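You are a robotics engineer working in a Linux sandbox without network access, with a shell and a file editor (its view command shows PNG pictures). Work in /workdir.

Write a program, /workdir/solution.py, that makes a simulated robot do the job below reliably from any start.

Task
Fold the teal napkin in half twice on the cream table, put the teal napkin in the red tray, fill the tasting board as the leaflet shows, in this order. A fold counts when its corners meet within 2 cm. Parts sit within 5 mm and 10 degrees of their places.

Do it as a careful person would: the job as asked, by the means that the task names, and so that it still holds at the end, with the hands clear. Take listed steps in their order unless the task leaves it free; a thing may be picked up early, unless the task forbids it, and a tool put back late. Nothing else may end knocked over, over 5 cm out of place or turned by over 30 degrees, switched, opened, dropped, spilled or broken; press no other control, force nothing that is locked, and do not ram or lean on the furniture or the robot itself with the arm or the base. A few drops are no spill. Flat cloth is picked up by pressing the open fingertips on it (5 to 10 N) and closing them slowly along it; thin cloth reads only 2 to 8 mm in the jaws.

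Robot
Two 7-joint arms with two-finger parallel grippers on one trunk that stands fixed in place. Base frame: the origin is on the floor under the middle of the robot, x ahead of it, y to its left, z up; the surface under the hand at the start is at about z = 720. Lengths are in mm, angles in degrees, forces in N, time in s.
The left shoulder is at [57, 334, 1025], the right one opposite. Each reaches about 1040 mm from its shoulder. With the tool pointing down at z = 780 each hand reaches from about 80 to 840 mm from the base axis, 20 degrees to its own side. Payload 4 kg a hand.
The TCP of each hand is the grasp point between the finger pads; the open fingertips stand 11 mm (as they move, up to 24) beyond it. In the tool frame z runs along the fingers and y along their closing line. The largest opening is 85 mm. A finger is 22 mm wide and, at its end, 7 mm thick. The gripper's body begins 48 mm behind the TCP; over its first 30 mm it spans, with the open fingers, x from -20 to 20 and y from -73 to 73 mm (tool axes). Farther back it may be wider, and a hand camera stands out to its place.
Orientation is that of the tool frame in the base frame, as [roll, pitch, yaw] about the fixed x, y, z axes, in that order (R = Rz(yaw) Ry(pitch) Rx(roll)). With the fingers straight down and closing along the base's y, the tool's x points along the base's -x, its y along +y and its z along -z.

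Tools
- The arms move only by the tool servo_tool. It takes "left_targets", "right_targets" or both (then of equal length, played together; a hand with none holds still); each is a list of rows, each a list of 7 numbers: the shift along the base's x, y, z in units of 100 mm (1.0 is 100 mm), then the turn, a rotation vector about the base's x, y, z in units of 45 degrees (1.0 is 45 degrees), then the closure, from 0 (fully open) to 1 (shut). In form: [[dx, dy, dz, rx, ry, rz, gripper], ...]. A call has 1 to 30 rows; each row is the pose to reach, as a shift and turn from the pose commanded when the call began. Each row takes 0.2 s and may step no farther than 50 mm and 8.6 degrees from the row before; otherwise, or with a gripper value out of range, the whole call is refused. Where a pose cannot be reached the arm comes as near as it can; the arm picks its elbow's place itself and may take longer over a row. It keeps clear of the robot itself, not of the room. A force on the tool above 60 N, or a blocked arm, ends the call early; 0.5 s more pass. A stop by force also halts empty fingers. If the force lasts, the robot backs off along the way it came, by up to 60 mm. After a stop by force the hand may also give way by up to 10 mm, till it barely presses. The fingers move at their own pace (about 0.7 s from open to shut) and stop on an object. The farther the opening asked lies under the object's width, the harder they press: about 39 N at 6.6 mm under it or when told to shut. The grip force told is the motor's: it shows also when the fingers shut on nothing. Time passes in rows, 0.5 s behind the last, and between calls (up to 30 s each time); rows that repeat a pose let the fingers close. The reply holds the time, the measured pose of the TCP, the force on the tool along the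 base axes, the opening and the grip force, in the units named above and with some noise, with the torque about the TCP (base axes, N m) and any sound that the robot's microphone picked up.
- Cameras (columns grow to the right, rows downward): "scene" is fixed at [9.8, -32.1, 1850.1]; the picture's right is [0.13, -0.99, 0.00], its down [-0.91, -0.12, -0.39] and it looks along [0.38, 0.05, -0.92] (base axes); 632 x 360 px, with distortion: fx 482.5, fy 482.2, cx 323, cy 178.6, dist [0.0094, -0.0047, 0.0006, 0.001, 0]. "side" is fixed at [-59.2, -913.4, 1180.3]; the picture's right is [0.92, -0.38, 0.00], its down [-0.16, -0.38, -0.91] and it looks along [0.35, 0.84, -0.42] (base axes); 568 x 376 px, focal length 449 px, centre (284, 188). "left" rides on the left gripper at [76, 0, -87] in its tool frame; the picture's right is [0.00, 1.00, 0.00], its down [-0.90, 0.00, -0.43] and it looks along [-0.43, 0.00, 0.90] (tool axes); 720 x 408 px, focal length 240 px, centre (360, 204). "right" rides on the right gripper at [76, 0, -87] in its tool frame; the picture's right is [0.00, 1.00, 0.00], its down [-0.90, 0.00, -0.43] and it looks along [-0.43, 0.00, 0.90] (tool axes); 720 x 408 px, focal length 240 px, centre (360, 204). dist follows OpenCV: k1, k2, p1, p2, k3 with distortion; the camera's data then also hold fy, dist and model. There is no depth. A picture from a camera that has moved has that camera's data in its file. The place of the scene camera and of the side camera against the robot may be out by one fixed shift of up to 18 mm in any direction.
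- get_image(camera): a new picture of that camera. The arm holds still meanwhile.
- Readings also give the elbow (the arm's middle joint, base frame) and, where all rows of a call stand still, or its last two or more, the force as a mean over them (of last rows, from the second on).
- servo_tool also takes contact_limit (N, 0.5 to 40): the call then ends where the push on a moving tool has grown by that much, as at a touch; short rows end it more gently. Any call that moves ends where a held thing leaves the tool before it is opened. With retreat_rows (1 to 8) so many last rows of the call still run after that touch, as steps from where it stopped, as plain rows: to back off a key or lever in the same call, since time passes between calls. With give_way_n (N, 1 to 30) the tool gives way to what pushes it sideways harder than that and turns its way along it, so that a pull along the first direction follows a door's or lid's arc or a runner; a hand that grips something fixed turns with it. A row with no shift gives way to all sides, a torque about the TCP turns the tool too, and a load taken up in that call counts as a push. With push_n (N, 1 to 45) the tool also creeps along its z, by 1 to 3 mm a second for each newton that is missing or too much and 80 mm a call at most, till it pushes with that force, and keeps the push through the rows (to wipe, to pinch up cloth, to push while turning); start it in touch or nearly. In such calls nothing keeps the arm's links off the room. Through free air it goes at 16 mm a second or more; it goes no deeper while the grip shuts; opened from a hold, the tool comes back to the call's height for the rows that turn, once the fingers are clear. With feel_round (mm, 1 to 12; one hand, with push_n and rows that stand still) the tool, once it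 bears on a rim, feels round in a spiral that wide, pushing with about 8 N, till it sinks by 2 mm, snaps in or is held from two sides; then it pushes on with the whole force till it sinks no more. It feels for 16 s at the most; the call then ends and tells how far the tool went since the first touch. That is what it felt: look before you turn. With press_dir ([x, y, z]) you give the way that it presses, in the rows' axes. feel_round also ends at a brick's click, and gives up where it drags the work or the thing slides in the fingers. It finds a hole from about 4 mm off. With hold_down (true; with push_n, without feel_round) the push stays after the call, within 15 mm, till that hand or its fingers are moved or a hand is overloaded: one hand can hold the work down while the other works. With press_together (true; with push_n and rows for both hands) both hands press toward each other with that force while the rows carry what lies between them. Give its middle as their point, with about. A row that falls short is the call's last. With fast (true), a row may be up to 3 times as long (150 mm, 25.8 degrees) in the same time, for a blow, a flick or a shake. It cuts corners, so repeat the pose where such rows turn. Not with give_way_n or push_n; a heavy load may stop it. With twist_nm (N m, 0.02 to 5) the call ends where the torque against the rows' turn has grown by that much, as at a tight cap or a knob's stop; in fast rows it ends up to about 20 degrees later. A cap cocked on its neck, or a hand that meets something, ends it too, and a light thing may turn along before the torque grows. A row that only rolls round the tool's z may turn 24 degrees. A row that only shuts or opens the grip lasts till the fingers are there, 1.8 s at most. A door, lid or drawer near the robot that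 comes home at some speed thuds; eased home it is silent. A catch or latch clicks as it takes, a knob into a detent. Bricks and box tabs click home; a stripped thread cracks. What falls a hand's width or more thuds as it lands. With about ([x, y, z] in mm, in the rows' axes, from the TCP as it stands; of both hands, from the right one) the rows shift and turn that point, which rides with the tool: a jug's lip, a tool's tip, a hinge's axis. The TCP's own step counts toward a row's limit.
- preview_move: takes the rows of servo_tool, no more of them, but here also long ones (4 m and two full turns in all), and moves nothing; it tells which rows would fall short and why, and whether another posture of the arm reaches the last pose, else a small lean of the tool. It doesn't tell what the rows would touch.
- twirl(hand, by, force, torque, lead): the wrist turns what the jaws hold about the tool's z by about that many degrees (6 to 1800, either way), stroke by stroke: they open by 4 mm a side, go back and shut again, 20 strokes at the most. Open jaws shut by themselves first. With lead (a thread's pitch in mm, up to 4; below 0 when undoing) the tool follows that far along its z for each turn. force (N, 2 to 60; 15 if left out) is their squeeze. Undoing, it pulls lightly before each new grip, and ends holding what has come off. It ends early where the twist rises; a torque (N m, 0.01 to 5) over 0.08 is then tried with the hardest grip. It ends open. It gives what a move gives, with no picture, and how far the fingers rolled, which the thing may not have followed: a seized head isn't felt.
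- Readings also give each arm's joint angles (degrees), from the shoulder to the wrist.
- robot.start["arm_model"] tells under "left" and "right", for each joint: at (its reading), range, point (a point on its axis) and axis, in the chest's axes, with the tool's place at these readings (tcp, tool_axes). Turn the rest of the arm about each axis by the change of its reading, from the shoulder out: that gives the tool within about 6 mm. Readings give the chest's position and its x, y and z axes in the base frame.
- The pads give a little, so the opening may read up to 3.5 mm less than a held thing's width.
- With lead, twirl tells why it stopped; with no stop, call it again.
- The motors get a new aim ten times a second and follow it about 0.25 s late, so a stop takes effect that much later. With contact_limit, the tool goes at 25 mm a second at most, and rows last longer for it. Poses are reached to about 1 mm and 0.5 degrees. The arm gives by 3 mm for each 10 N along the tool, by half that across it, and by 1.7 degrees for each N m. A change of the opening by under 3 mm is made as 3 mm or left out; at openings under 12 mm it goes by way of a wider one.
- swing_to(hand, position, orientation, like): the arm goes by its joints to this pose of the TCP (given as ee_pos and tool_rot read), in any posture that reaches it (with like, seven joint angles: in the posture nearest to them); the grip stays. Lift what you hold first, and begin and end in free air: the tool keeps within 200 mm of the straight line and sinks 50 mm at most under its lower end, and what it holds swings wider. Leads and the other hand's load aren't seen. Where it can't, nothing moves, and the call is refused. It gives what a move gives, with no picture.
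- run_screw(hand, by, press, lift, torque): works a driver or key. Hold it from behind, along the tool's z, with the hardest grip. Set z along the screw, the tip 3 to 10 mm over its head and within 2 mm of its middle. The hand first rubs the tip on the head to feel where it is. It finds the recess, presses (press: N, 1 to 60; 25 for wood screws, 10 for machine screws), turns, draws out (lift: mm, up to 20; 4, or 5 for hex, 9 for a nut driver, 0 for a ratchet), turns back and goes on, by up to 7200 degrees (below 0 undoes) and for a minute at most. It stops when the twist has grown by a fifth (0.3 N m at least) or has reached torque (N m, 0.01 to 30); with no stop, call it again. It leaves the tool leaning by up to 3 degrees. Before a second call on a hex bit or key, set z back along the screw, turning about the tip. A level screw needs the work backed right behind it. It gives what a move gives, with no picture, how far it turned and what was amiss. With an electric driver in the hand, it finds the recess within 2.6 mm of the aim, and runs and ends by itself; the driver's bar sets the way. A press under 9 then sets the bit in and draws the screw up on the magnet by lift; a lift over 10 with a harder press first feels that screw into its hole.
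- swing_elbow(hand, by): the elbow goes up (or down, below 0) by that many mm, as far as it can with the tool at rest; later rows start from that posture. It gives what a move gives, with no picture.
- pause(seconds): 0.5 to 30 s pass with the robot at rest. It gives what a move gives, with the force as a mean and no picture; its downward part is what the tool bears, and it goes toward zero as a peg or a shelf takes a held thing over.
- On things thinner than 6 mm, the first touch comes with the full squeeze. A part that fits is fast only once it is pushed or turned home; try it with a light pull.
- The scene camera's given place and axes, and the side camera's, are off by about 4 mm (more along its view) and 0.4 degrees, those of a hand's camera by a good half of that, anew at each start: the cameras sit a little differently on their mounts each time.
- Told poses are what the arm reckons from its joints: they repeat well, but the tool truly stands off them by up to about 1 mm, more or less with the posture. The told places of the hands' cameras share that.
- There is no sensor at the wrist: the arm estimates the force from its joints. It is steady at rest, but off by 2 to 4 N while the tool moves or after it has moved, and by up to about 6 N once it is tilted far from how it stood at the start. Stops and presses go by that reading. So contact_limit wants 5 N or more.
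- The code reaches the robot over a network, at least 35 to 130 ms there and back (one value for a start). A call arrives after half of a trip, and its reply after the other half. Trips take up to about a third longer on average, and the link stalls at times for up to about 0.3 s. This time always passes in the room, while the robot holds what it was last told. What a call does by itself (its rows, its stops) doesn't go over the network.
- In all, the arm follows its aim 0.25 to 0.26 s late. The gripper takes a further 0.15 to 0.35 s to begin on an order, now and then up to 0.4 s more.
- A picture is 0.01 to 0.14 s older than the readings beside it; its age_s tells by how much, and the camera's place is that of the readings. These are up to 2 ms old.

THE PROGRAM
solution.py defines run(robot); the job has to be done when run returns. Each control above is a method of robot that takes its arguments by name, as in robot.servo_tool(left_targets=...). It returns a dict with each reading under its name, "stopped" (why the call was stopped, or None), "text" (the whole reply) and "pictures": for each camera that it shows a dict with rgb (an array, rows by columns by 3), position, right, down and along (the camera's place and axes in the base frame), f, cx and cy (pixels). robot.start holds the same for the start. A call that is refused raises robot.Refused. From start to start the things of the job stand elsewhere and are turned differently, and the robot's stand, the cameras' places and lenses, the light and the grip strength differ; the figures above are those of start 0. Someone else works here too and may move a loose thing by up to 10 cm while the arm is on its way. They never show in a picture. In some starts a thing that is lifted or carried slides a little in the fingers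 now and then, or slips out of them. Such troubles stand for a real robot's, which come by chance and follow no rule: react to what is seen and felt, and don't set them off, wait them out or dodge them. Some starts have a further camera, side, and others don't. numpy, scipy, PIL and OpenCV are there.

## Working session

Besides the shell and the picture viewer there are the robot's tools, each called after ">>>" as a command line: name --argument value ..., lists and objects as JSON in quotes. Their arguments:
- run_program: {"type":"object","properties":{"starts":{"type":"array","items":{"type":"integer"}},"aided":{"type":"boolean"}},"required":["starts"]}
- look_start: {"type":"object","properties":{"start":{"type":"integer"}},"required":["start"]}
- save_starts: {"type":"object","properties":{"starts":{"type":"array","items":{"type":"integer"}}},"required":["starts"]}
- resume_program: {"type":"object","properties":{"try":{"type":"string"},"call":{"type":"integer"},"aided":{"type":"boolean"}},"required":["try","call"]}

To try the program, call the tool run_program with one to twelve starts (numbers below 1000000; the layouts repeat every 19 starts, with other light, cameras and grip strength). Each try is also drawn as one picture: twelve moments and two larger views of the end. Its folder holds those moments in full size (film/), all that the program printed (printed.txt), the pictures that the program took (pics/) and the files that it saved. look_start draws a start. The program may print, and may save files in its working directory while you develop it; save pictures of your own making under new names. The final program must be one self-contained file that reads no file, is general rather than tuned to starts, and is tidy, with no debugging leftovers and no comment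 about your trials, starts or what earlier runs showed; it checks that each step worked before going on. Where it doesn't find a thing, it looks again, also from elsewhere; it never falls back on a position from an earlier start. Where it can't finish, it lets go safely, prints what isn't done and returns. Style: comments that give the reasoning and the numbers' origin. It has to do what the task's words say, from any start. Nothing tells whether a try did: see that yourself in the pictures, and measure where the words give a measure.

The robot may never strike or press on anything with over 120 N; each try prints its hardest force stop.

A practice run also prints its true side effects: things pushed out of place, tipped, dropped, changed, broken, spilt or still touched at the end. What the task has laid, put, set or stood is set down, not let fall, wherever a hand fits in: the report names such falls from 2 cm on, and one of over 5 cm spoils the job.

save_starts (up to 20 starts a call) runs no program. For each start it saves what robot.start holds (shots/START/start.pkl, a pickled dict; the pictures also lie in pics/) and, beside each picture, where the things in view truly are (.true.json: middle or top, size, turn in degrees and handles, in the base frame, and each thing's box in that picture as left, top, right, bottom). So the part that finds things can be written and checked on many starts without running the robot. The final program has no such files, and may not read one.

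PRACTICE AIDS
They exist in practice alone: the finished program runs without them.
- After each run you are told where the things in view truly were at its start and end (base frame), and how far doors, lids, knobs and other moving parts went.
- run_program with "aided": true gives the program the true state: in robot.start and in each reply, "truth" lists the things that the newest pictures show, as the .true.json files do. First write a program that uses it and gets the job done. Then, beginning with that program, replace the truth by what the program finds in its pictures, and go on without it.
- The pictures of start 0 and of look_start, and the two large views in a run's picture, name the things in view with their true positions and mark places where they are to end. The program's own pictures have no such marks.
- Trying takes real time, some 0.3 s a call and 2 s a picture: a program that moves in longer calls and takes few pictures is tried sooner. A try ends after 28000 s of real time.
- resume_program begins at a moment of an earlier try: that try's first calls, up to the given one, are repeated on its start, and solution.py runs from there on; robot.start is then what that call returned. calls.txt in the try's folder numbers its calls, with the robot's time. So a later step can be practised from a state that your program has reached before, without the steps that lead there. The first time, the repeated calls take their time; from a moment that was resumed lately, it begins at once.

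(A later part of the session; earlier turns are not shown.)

View /workdir/view/m.png

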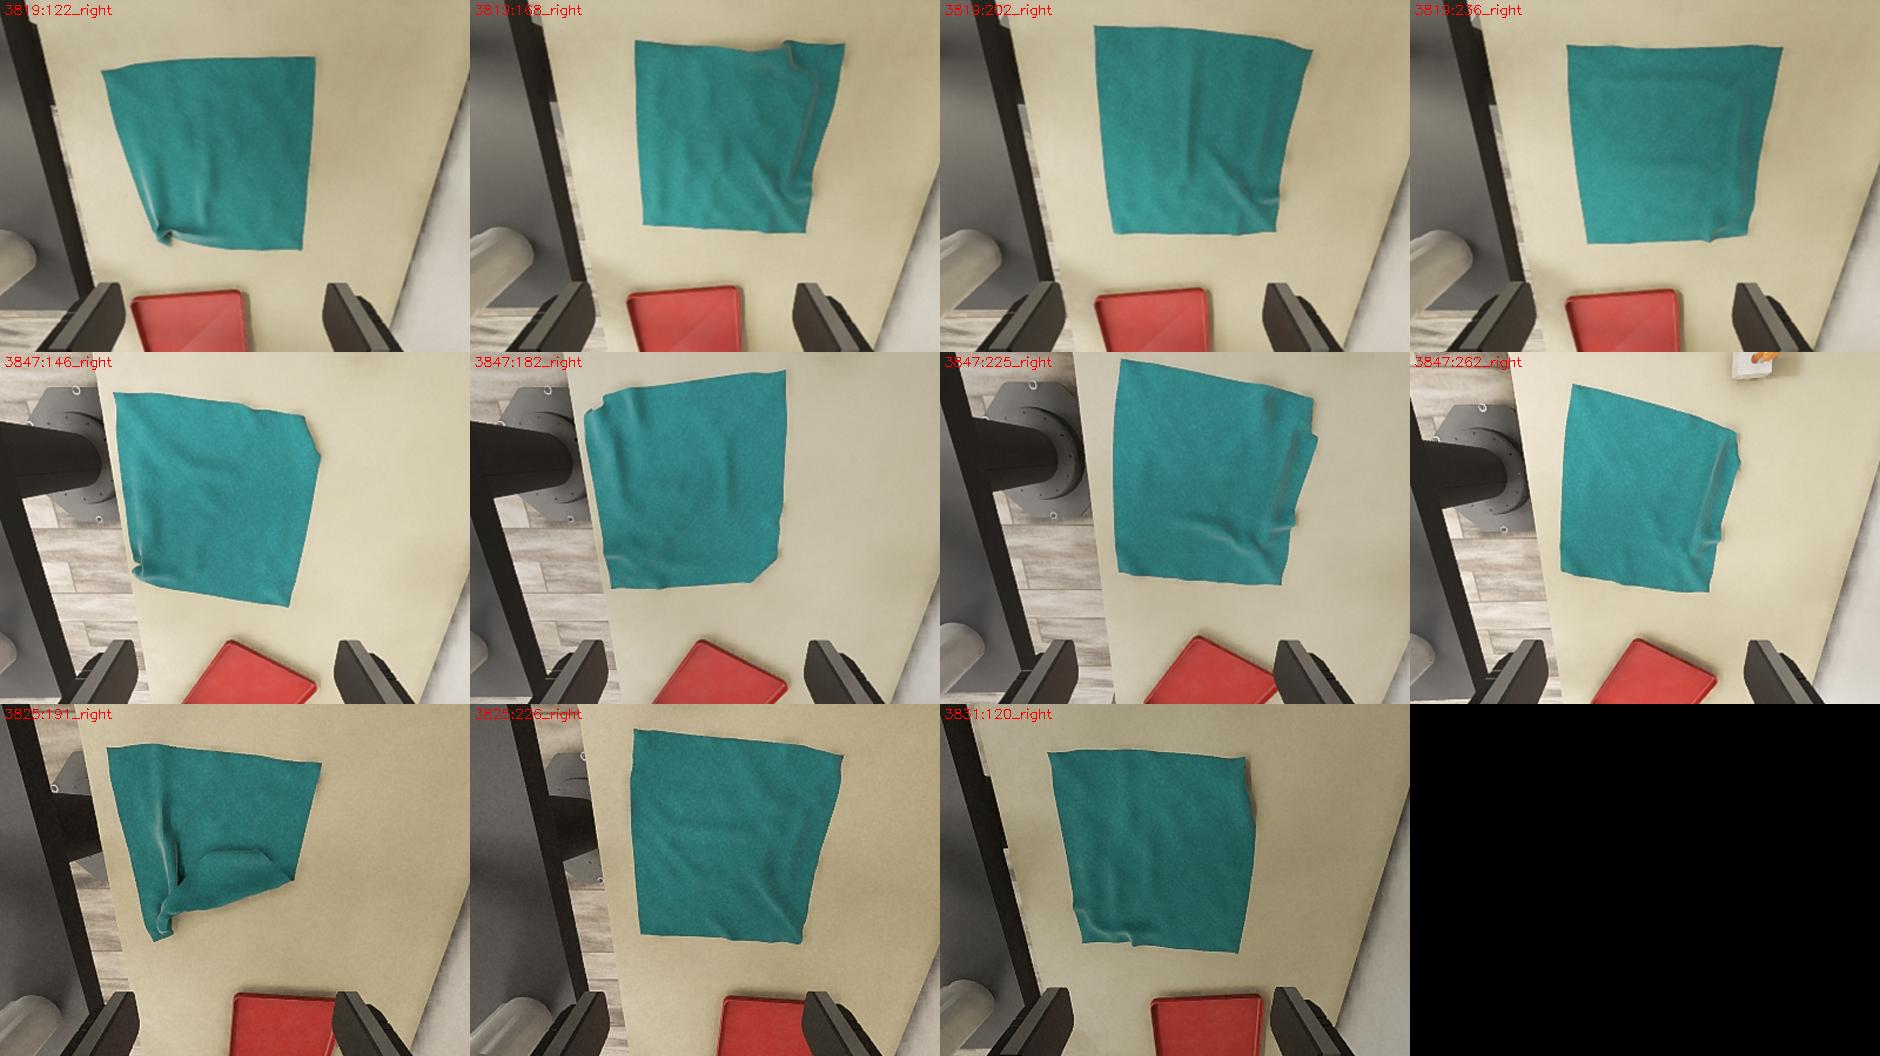

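```bash
cd /workdir && wc -l src/*.py exp/*.py && cat src/f_napkin.py
```

```text
   373 src/a_motion.py
   206 src/b_room.py
   195 src/c_find.py
   124 src/d_outline.py
   250 src/e_cloth.py
   467 src/f_napkin.py
    80 src/f_tray.py
   302 src/g_parts.py
    43 src/h_run.py
    64 exp/common.py
    23 exp/e1.py
    21 exp/e10.py
     6 exp/e11.py
     7 exp/e12.py
    45 exp/e2.py
     7 exp/e3.py
     7 exp/e4.py
    28 exp/e5.py
    20 exp/e6.py
    46 exp/e7.py
    32 exp/e8.py
    49 exp/e9.py
    59 exp/lib.py
    15 exp/p1.py
    23 exp/q.py
    10 exp/r1.py
   126 exp/rel.py
    32 exp/x2.py
  2660 total


class Napkin(Cloth):
    """Spreads the napkin, folds it twice and lays it in the tray."""

    def __init__(self, job, tray, centre):
        super().__init__(job, centre)
        self.tray = tray
        self.spine = None   # once it is folded twice: the direction from its middle to the last fold
        self.spot = None    # the square of free table on which it is to lie flat
        self.tail = None    # a corner that is known to be a true one
        self.tried = []     # places in the heap that were no good to start from
        self.relaid = 0
        self.deadline = 1400.0

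    def choose_spot(self):
        """Chooses the square nearest to the robot's middle that leaves room for the hands beside the board and rack.

        The tray and the tasters can be moved out of its way; it gives way to the tasters where that costs little.
        """
        x, rim = max(self.room.near_edge + SIDE / 2 + 20, 450.0), np.linspace(-1, 1, 15) * SIDE / 2

        def leftmost(without, room):
            for y in np.arange(-20.0, -400, -5):
                hem = np.stack([x + rim, np.full(len(rim), y + SIDE / 2)], 1)
                if all(self.room.gap(hem - [0, inside], without).min() > room for inside in (0, 70, 140)):
                    break
            return y

        y, generous = leftmost(FLAVOURS + ("tray",), 55), leftmost(("tray",), 55)
        self.spot = Box((x, generous if generous > max(y - 70, -190) else y), 0, (SIDE, SIDE), 0)
        dbg.log('spot', self.spot.centre)  #D

    def work_area(self):
        """The spot and the strip between it and the table's near edge."""
        strip = self.spot.centre[0] - SIDE / 2 - self.room.near_edge
        return Box(self.spot.centre - [strip / 2, 0], 0, (SIDE + strip, SIDE), 0)

    # ---- spreading

    def look_left(self, over, height=340.0):
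        return Outline(self.job.view("left", over, height, 180), self.room)

    def fan_out(self):
        """Trails the napkin from the right hand, so that the corner farthest from it lies free at the tail."""
        spot, length = self.spot, np.sqrt(2) * SIDE - 15 - self.grip["right"][0]
        tail = np.array([445.0, spot.centre[1] + 75])   # no farther out, or the left hand could not reach it
        end = self.held_at("right", at(tail - [0, length + 10], TABLE + 55), 90)
        self.trail({"right": end}, -spot.axes[1], self.over_table(length, length, 55))
        outline = self.look_left(tail - [0, 80])
        dbg.cloth('fan', outline, self.tips("right"))  #D
        return outline

    def take_hem(self, tail):
        """Pinches a hem of the tail's corner; gives the span of cloth between the hands, and that hem's skew to it."""
        # The far hem is the better one: the larger flap then comes to lie on top.
        k = max((0, 1), key=lambda k: min(tail.lengths[k], 100) + 15 * np.sign(tail.legs[k][0] - tail.legs[1 - k][0]))
        inward = perp(tail.legs[k]) * np.sign(perp(tail.legs[k]) @ tail.inward)
        along = np.clip(tail.lengths[k] - 25, 50, 110)
        pose = self.pinch_pose("left", tail.p + along * tail.legs[k] + HEM_DEPTH * inward, bearing(inward))
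        self.job.travel("left", pose.shifted(60 * UP))
        self.pinch_at("left", pose, bearing(inward))
        # What the fingers cover and gather does not count.
        inset = self.grip["right"][0] / np.sqrt(2)
        span = np.hypot(SIDE - along - PINCH_OPENING / 2 - inset, SIDE - HEM_DEPTH - 11 - inset) - 8
        dbg.log('  hem', k, np.round(tail.lengths), 'span', round(span))  #D
        return span, 30 * np.sign(perp(self.tips("right")[:2] - pose.p[:2]) @ inward)

    def tent(self, tail):
        """Trails the napkin from the right hand's corner and from the tail; it falls into two flaps, each with a corner.

        Held by a hem of the tail, the flaps are unequal, and the larger one's corner stands out as a single layer.
        But a sharp tail is folded along its diagonal, with its two hems on each other, and is held by its tip.
        """
        if 65 < tail.angle < 115 and max(tail.lengths) > 75:
            (span, skew), flap = self.take_hem(tail), 0.78 * SIDE
        else:
            self.take_corner("left", tail, HEAP_CORNER)
            span = min(norm(self.tips("left") - self.tips("right")) + 12, np.sqrt(2) * SIDE - self.grip["left"][0] - self.grip["right"][0])
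            skew, flap = 0, 0.73 * SIDE
            dbg.log('  tip span', round(span))  #D
        left = np.array([self.room.near_edge + 330, self.spot.centre[1] + 115 + 25 * (not skew)])
        right = left - [0, span]
        self.trail({"left": self.held_at("left", at(left, self.floor(left) + 12), -90 + skew),
                    "right": self.held_at("right", at(right, self.floor(right) + 12), 90 + 7 * bool(skew))},
                   heading(0), self.over_edge(flap, left[0], 18))
        self.let_go({"left": 15 * heading(0)})
        outline = self.look_left(left - [110, 0.4 * span])
        dbg.cloth('tent', outline, self.tips("right"))  #D
        return outline

    def open_out(self, corner):
        """Starts from one corner, lays a neighbour of it open, and trails the napkin flat by two corners."""
        self.take_corner("right", corner, HEAP_CORNER)
        outline, held = self.fan_out(), self.tips("right")
        tail = max(outline.corners, key=lambda c: norm(c.p - held[:2]), default=None)
        if tail is None:
            raise Setback("the napkin did not trail out")
        self.tail = tail   # whatever the hand holds, what hung lowest is a corner
        if norm(at(tail.p, TABLE) - held) < 1.1 * SIDE:
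            raise Setback("the first grip was not on a corner")
        outline, held = self.tent(tail), self.tips("right")
        tail = self.tail = max(outline.corners, key=lambda c: norm(c.p - held[:2]), default=tail)
        found = [c for c in outline.corners if 0.68 * SIDE < norm(at(c.p, TABLE) - held) < 1.05 * SIDE
                 and abs(c.angle - 88) < 24 and c.misses(held) < 28 and min(c.lengths) > 20]
        if not found:
            raise Setback("no second corner shows")
        corner = min(found, key=lambda c: abs(c.angle - 90) + c.misses(held) - 0.3 * min(*c.lengths, 50))
        sign = np.sign(perp(corner.p - held[:2]) @ corner.inward)
        # A tail that lies clean belongs to a large flap underneath, whose face is not the one that the hand holds.
        if self.hem_faults(tail, corner) < 25 and min(tail.lengths) > 45:
            self.let_go({"right": 20 * heading(-90)})
            self.lay_flat(tail, corner, sign)
        else:
            away = self.arms.pose("right").but(lean=30 * heading(90))   # takes that forearm out of the left hand's way
            self.carry({"right": self.job.in_reach("right", away.but(p=held - TIP * away.axes[:, 2]))})
            self.take_corner("left", corner, FREE_CORNER, 90 - bearing(corner.p - held[:2]), single=True)
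            self.lay_flat(None, None, sign)

    def lay_flat(self, left, right, sign):
        """Takes the two ends of a hem and trails the napkin onto the spot: away from the robot if sign is 1."""
        ends = {}
        if left:
            turn = wrap(90 - bearing(left.p - right.p))
            self.job.travel("left", self.job.camera_over("left", left.p + [0, 60], 300, 180))
            self.take_corner("right", right, turn=turn)
            self.take_corner("left", left, turn=turn)
        self.tail = None
        dbg.log('  flat', bool(left), sign)  #D
        for hand, side in zip(HANDS, (1, -1)):
            # Each ridge shortens the hem between the hands by about a sixth of the opening that gathered it.
            (depth, opening), outward = self.grip[hand], np.array([sign, side])
            end = self.spot.place(outward * (SIDE / 2 - depth / np.sqrt(2) - np.array([0, opening / 6])))
            ends[hand] = self.held_at(hand, at(end, TABLE + 10), bearing(-outward))
        length = SIDE - 22
        course = self.over_edge(length, end[0], 10) if sign > 0 else self.over_table(length, length, 10)
        self.trail(ends, sign * self.spot.axes[0], course)
        dbg.truth('trailed', 'scene')  #D
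        for hand, pose in ends.items():
            self.iron(hand, pose.shifted(-8 * UP))

    @staticmethod
    def hem_faults(a, b):
        """How far, in degrees and millimetres, two corners are from being the ends of one open hem."""
        length = norm(a.p - b.p)
        return abs(a.angle - 90) + abs(b.angle - 90) + a.misses(b.p) + b.misses(a.p) + a.blunt + b.blunt + max(abs(length - SIDE + 5) - 10, 0)

    def neighbours(self, outline):
        """The two corners that are most surely the ends of one hem, as `lay_flat` takes them; or None."""
        pairs = []
        for a in outline.corners:
            for b in outline.corners:
                way = a.p - b.p
                if way[1] > -60 and self.hem_faults(a, b) < 60:
                    short = sum(max(60 - length, 0) for length in a.lengths + b.lengths)
                    sign = np.sign(perp(way) @ (outline.centre - a.p))
                    cost = self.hem_faults(a, b) + 0.3 * short + 0.2 * abs(wrap(bearing(way) - 90)) - 15 * sign
                    pairs.append((cost, a, b, sign))
        return min(pairs, key=lambda pair: pair[0])[1:] if pairs and outline.area > 0.55 * SIDE ** 2 else None

    def first_corner(self, outline):
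        """A true corner is sharp, has straight legs and stands far out of the heap."""
        usual = 75 if outline.area < 0.3 * SIDE ** 2 else 88   # in a heap the corners are arched and look sharper

        def merit(c):
            again = any(norm(c.p - place) < 25 for place in self.tried)
            return min(*c.lengths, 40) + norm(c.p - outline.centre) - abs(c.angle - usual) - 2 * c.blunt + 0.4 * c.p[1] - 200 * again

        corner = max(outline.corners, key=merit, default=None)
        if corner is None:
            corner = Corner(outline.points[np.argmax(outline.points[:, 1])], (heading(-45), heading(-135)), (0, 0))
        self.tried.append(corner.p)
        return corner

    def spread(self):
        """Works until the napkin lies flat; gives its corners."""
        smoothed = 0
        while self.arms.reply["clock"] < self.deadline:
            outline = self.look()
            corners = outline.square(0)
            dbg.limit()  #D
            try:
                if self.tray.keep_clear(self.work_area(), outline):
                    continue
                if corners and smoothed < 2 and self.smooth(corners, smoothed):
                    smoothed += 1
                    continue
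                # The longer it has taken, the more creases there are that no handling will take out.
                flaw = 6 + len(self.tried) + self.relaid
                if corners and all(a.blunt < flaw and norm(a.p - b.p) > SIDE - 13 - flaw for a, b in zip(corners, corners[1:] + corners[:1])):
                    return corners
                pair, smoothed = self.neighbours(outline), 0
                tail, self.tail = self.tail and outline.corner_like(self.tail, 50), None
                if pair:
                    self.relaid += 2
                    self.lay_flat(*pair)
                else:
                    self.open_out(tail or self.first_corner(outline))
            except Setback as why:
                dbg.log('SETBACK', why)  #D
                self.put_down(self.spot.place((0, 0) if self.holds("left") else (140, -130)))   # the tail is to stay uncovered
        raise GiveUp("the napkin would not lie flat")

    def smooth(self, corners, again):
        """Flattens creased and curled corners and stretches the shorter diagonal; tells whether there was need.

        Wrinkles along one diagonal shorten the other, and no folds can bring the corners of a rhombus together.
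        """
        faulty = [(hand, c) for hand, c in zip(("right", "right", "left", "left"), corners) if c.angle < 80 or c.blunt > 4.5]
        for hand, corner in faulty:
            dbg.log('  smooth', hand, round(corner.angle), round(corner.blunt, 1))  #D
            if corner.blunt > 4.5:
                self.uncurl(hand, corner)
            else:
                pose = self.pinch_pose(hand, corner.p + 30 * corner.inward, bearing(corner.inward))
                self.job.travel(hand, pose.but(opening=0.0).shifted(35 * UP))
                self.iron(hand, pose)
        shorter, longer = sorted([[("right", corners[0].p), ("left", corners[2].p)], [("left", corners[3].p), ("right", corners[1].p)]],
                                 key=lambda pair: norm(pair[0][1] - pair[1][1]))
        (holder, near), (puller, far) = shorter
        way, short = unit(far - near), norm(longer[0][1] - longer[1][1]) - norm(far - near)
        rhombus = short > (13 if again else 9)
        if rhombus:
            for hand, place in ((holder, near + 45 * way), (puller, far - 45 * way)):
                pose = self.pinch_pose(hand, place, bearing(way), 30.0)
                self.job.travel(hand, pose.shifted(30 * UP))
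                now = self.touch(hand, pose)
                if hand == holder:
                    self.arms.play({hand: [now] * 2}, push_n=PINCH_FORCE, press_dir=[0, 0, -1], hold_down=True)
            pull = at((short + 12) * way, 0)
            self.press({puller: [now.shifted(pull * part) for part in (0, 0.25, 0.5, 0.75, 1, 1, 1)]})
            dbg.truth('pulled', 'scene')  #D
            self.press({puller: [now.shifted(pull * part) for part in (0.8, 0.6, 0.5)]})
            self.arms.move({hand: self.arms.pose(hand).shifted(40 * UP) for hand in HANDS}, step=20)
        return rhombus or bool(faulty)

    # ---- folding

    def fold(self, opening, stretch, end):
        """Lifts the fold's line so that both halves hang alike, and draws them over the table's near edge up to x = end.

        Stretched between the hands, the halves cannot hang askew; drawn over the edge, neither lags behind the other.
        """
        arms, edge = self.arms, self.room.near_edge
        dbg.truth('pinched', 'right')  #D
        taken, left, right = {hand: arms.pose(hand) for hand in HANDS}, self.tips("left"), self.tips("right")
        middle, half, turn = (left + right) / 2, (norm(left - right) + stretch) / 2, 90 - bearing(left - right)
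        length = (SIDE - opening) / 2 + 4

        def station(x, height, pitch=30, part=1.0):
            """Both hands' poses. Their fingers point back, as far as reach allows, the way that the cloth will trail."""
            for pitch in sorted(range(0, 46, 3), key=lambda other: abs(other - pitch)):
                poses = {}
                for hand, side in zip(HANDS, (1, -1)):
                    pose = taken[hand].turned(turn * part)
                    pose.lean = pose.lean * [1 - part, 1] - pitch * heading(0)
                    tips = at([x, middle[1]] + side * half * heading(90 - turn * (1 - part)), TABLE + 2 + height)
                    poses[hand] = pose.but(p=tips - TIP * pose.axes[:, 2])
                if all(arms.reaches(hand, pose) for hand, pose in poses.items()):
                    break
            return poses

        def through(stations, **options):
            self.carry({hand: [poses[hand] for poses in stations] for hand in HANDS}, **options)

        # The hems go down in the gap between the table and the robot's stand, which may be only 50 mm wide, and they
        # splay by 20 mm each way. So they pass the stand's top on the table's side, and the table's on the stand's side.
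        dip = max(edge - 45, (edge + STAND[0]) / 2 + 12)
        through([station(middle[0], 30, 0, 0), station(middle[0], 60, 0, 0)], step=20)
        dbg.log('  lifted', dbg.ws())  #D
        through([station(middle[0], length + 45, 0, 0), station(edge + 70, length + 45), station(dip + 15, length + 45)], step=20, rest=3)
        dbg.truth('hang', 'right'); dbg.log('  ', dbg.ws())  #D
        through([station(dip + x, length + z) for x, z in ((15, 8), (-25, 6), (-25, -12), (0, -20))], step=10)
        through([station(dip, 20)], step=16, rest=2)
        dbg.truth('dipped', 'right')  #D
        through([station(edge + 30, 20), station(edge + 110, 18), station(edge + 190, 14), station(end, 14)], step=14)
        dbg.truth('dragged', 'right')  #D
        self.lay_over(dict.fromkeys(HANDS, heading(0)))
        arms.move({hand: arms.pose(hand).shifted([-28, 90 * side, 60]).but(lean=(0, 0)) for hand, side in zip(HANDS, (1, -1))}, step=25)
        self.centre = np.array([end - SIDE / 4, middle[1]])

    def pitched(self, hand, like, tips, way, pitch):
        """The pose `like` with its fingertips at `tips`, pointing back against `way` by `pitch` or as reach allows."""
        for pitch in sorted(range(-21, 46, 3), key=lambda other: abs(other - pitch)):
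            pose = like.but(lean=(like.lean @ perp(way)) * perp(way) - pitch * way)
            pose.p = tips - TIP * pose.axes[:, 2]
            if self.arms.reaches(hand, pose):
                break
        return pose

    def lay_over(self, ways):
        """Lets go of a fold and rises slantwise along the way that it was drawn, so that its ridge falls forwards."""
        now = {hand: self.arms.pose(hand).but(opening=20.0) for hand in ways}
        self.arms.move(now, rest=2)
        self.arms.move({hand: [now[hand].shifted(at(15 * way, 40)), now[hand].shifted(at(18 * way, 80))] for hand, way in ways.items()}, step=16)

    def first_fold(self, corners):
        right, left = (corners[0].p + corners[1].p) / 2, (corners[2].p + corners[3].p) / 2
        across, grips = unit(left - right), {}
        for hand, hem, side in (("right", right, -1), ("left", left, 1)):
            grips[hand] = self.pinch_pose(hand, hem - side * HEM_DEPTH * across, bearing(across), 50.0)
            self.job.travel(hand, grips[hand].shifted(50 * UP))
        self.pinch_layers(grips, 1)
        self.fold(50.0, 8, self.spot.centre[0] + SIDE / 4)

    def oblong(self, height=400.0, yaw=-90.0):
        """The rectangle round the folded napkin, its first axis the longer."""
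        outline = self.look(height, yaw, TABLE + 4)
        box = outline.rectangle()
        if box.size[0] < box.size[1]:
            box = Box(box.centre, box.yaw + 90, box.size[::-1], 0)
        return box, outline

    def crease(self, start, end):
        """Dabs a fold's loop flat between two places, so that it can no longer roll."""
        yaw, count = self.arms.allowed_yaw("right", (start + end) / 2, bearing(end - start) + 90, 180), round(norm(end - start) / 100)
        poses = [Pose(at(start + (end - start) * (i + 0.5) / count, TABLE + tip_reach(45) + 1), yaw, opening=45.0) for i in range(count)]
        self.job.travel("right", poses[0].shifted(30 * UP))
        for pose in poses:
            self.job.go({"right": [pose.shifted(30 * UP), pose.shifted(8 * UP), pose, pose, pose, pose.shifted(30 * UP)]})

    def slide(self, box, centre, turn):
        """Presses the wide-open fingertips on the folded napkin, which then slides and turns with them as a whole."""
        yaw = self.arms.allowed_yaw("right", box.centre, box.yaw + 90, 180, -140 - turn / 2)
        pose = Pose(at(box.centre, TABLE + tip_reach(FULL_OPEN) + 3), yaw)
        self.job.travel("right", pose.shifted(16 * UP))
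        now = self.touch("right", pose)
        self.arms.move({"right": now.but(p=at(centre, now.p[2]), yaw=now.yaw + turn)}, step=20, push_n=5, press_dir=[0, 0, -1])
        self.job.go({"right": self.arms.pose("right").shifted(60 * UP)})
        self.centre = centre

    def turn_lengthwise(self):
        box, outline = self.oblong(yaw=-180)
        loop = box.centre + (box.size[1] / 2 - 9) * box.axes[1] * np.sign(box.axes[1][0])
        self.crease(loop - box.axes[0] * SIDE / 2, loop + box.axes[0] * SIDE / 2)
        dbg.truth('creased', 'scene')  #D
        # The hands can only work side by side, so the long way must lie along x; the first fold's loop goes to the left.
        self.slide(box, self.spot.centre, wrap(-box.yaw, 180) % 180)

    def second_fold(self):
        box, outline = self.oblong()
        box.yaw = wrap(box.yaw, 180)
        near, far = (getattr(outline.corner_near(p, 35), "p", p) for p in box.corners()[:2])
        way = unit(far - near)
        across, middle = perp(way), (near + far) / 2 + SIDE / 4 * perp(way)

        def grip(side, depth, lean, height, opening):
            """The hands work close together, so their cameras face outwards and they lean away from each other."""
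            place = outline.edge_towards(middle, side * across) - side * depth * across
            pose = Pose(at(place, TABLE + height + 11 * np.sin(np.radians(lean))), bearing(way) + side * 270, -lean * side * across, opening)
            return pose.but(p=pose.p - tip_reach(opening) * pose.axes[:, 2])

        left, bites = grip(1, 21, 21, 0, 66.0), [grip(-1, *b) for b in dbg.var('bites', 0)]
        for hand, pose, side in (("right", bites[0], -1), ("left", left, 1)):
            self.job.travel(hand, pose.shifted(at(100 * side * across, 150)))
            self.job.go({hand: pose.shifted(at(25 * (side < 0) * side * across, 40))})
        self.pinch_layers({"left": left}, 2)
        self.carry({"left": self.arms.pose("left").shifted(dbg.var('lift', 25) * UP)}, step=8)
        dbg.truth('stage', 'right')  #D
        for k, (pose, b) in enumerate(zip(bites, dbg.var('bites', 0))):
            if k:
                now = self.arms.pose("right")
                if not dbg.var('bites', 0)[k - 1][2]:
                    self.job.go({"right": now.shifted(8 * UP)})
                    now = self.arms.pose("right")
                self.job.go({"right": now.but(opening=pose.opening)}, rest=3)
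            else:
                self.job.go({"right": pose.shifted(40 * UP)})
            if b[2]:
                self.bite(pose)
            else:
                self.pinch_layers({"right": pose}, 2)
            dbg.truth('stage', 'right')  #D
        self.fold(66.0, 5, max(self.room.near_edge + 191, 480))
        self.spine = heading(0)

    def bite(self, pose):
        """Shuts the right hand slowly on a standing ridge, with the fingertips staying where they are in `pose`."""
        way = [pose.but(opening=o, p=pose.p - (tip_reach(o) - tip_reach(pose.opening)) * pose.axes[:, 2]) for o in np.linspace(pose.opening, 0, 7)]
        self.job.go({"right": pose}, step=12)
        dbg.truth('open', 'right')  #D
        self.job.go({"right": way}, rest=2)
        dbg.log('  pinched', dbg.ws())  #D
        if self.arms.width("right") < 2 * LAYER + 0.1:
            raise Setback("the fingers do not get all layers of the napkin")

    def fold_twice(self):
        def action():
            corners = self.spread()
            dbg.log('FLAT', self.arms.reply['clock'], dbg.now())  #D
            self.first_fold(corners)
            self.turn_lengthwise()
            self.second_fold()
            self.folded()

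        try:
            self.job.retry(action, lambda: self.put_down(self.spot.centre))
        finally:
            self.put_down(self.spot.centre)

    # ---- tray

    def folded(self, height=330.0):
        """The rectangle round the twice folded napkin, its first axis towards the last fold."""
        outline = self.look(height, z=TABLE + 6)
        box = outline.rectangle()
        turns = round(wrap(bearing(self.spine) - box.yaw) / 90)
        box = Box(box.centre, box.yaw + 90 * turns, box.size[::-1] if turns % 2 else box.size, 0)
        self.spine = box.axes[0]
        return box, outline

    def into_tray(self):
        """Draws the napkin over the tray's corner by its own middle, where all layers are one. It never hangs."""
        tray = self.tray.look()
        box, outline = self.folded()
        aside, back, reach = 45, 318, 112

        def trouble(way):
            stage = tray.centre - back * way
            tight = max(self.room.table.distance(stage) + 110, 0) + max(125 - self.room.gap(stage, ["tray"]), 0)
            tight += norm(self.arms.overreach("right", Pose(at(stage, TABLE + 15), 0)))
            return norm(stage - box.centre) + 10 * tight + 0.3 * abs(wrap(bearing(way) - box.yaw - aside))

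        way = min((heading(tray.yaw + aside + 90 * k) for k in range(4)), key=trouble)
        stage = tray.centre - back * way
        for _ in range(3):
            turn = wrap(bearing(way) - box.yaw - aside)
            if abs(turn) < 12 and abs((stage - box.centre) @ perp(way)) < 25 and -15 < (stage - box.centre) @ way < 80:
                break
            self.slide(box, stage, turn)
            self.spine = heading(bearing(way) - aside)
            box, outline = self.folded()
            dbg.truth('staged'); dbg.log('  turn', round(turn), 'left', round(wrap(bearing(way) - box.yaw - aside)), (stage - box.centre).round())  #D
        out = heading(box.yaw + aside)
        tip = outline.edge_towards(box.centre, out)
        # One finger stands on the layers and the other on the table behind the corner, which it pushes up between the pads.
        ridge = 34.0
        place = tip + (7 - ridge) / 2 * out
        pose = self.pinch_pose("right", place, bearing(out) + 90, ridge + 7)
        pose.lean -= 2 * out
        self.job.travel("right", pose.shifted(60 * UP))
        if not self.pinch("right", pose, bearing(-out), 4, 5.0):
            raise Setback("the fingers shut on no cloth")
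        dbg.truth('spine', 'right')  #D
        # The fingertips pass 20 mm over the rim, and go on as they sink to the tray's floor, to keep the cloth taut.
        end, taken = tray.centre + (reach - ridge) * way, self.arms.pose("right").turned(wrap(bearing(way) - bearing(out)))
        high, pitch = TABLE + 38, 30
        course = [(at(place + 8 * out, high), pitch / 3), (at(end - 110 * way, high), pitch), (at(end - 30 * way, high - 8), pitch), (at(end, TABLE + 16), pitch)]
        poses = [self.pitched("right", taken, point, way, pitch) for point, pitch in course]
        self.tray.touched = True
        self.carry({"right": poses[:2]}, step=14)
        dbg.truth('half', 'right')  #D
        self.carry({"right": poses[2:]}, step=14)
        dbg.truth('drawn', 'right')  #D
        self.lay_over({"right": way})
        self.centre, self.spine = tray.centre, heading(bearing(way) - aside)
        for attempt in range(3):
            tray, (box, outline) = self.tray.look(), self.folded()
            if np.abs(tray.local(box.centre)).max() > 60:
                raise Setback("the napkin was left behind")
            if np.abs(tray.local(outline.points)).max() < 110:
                return
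            if attempt < 2:
                dbg.log('  nudge', tray.local(box.centre).round(), round(wrap(tray.yaw - box.yaw, 90)))  #D
                self.tray.touched = True
                self.slide(box, tray.centre, wrap(tray.yaw - box.yaw, 90))
        raise GiveUp("the napkin lies on the tray's rim")
```

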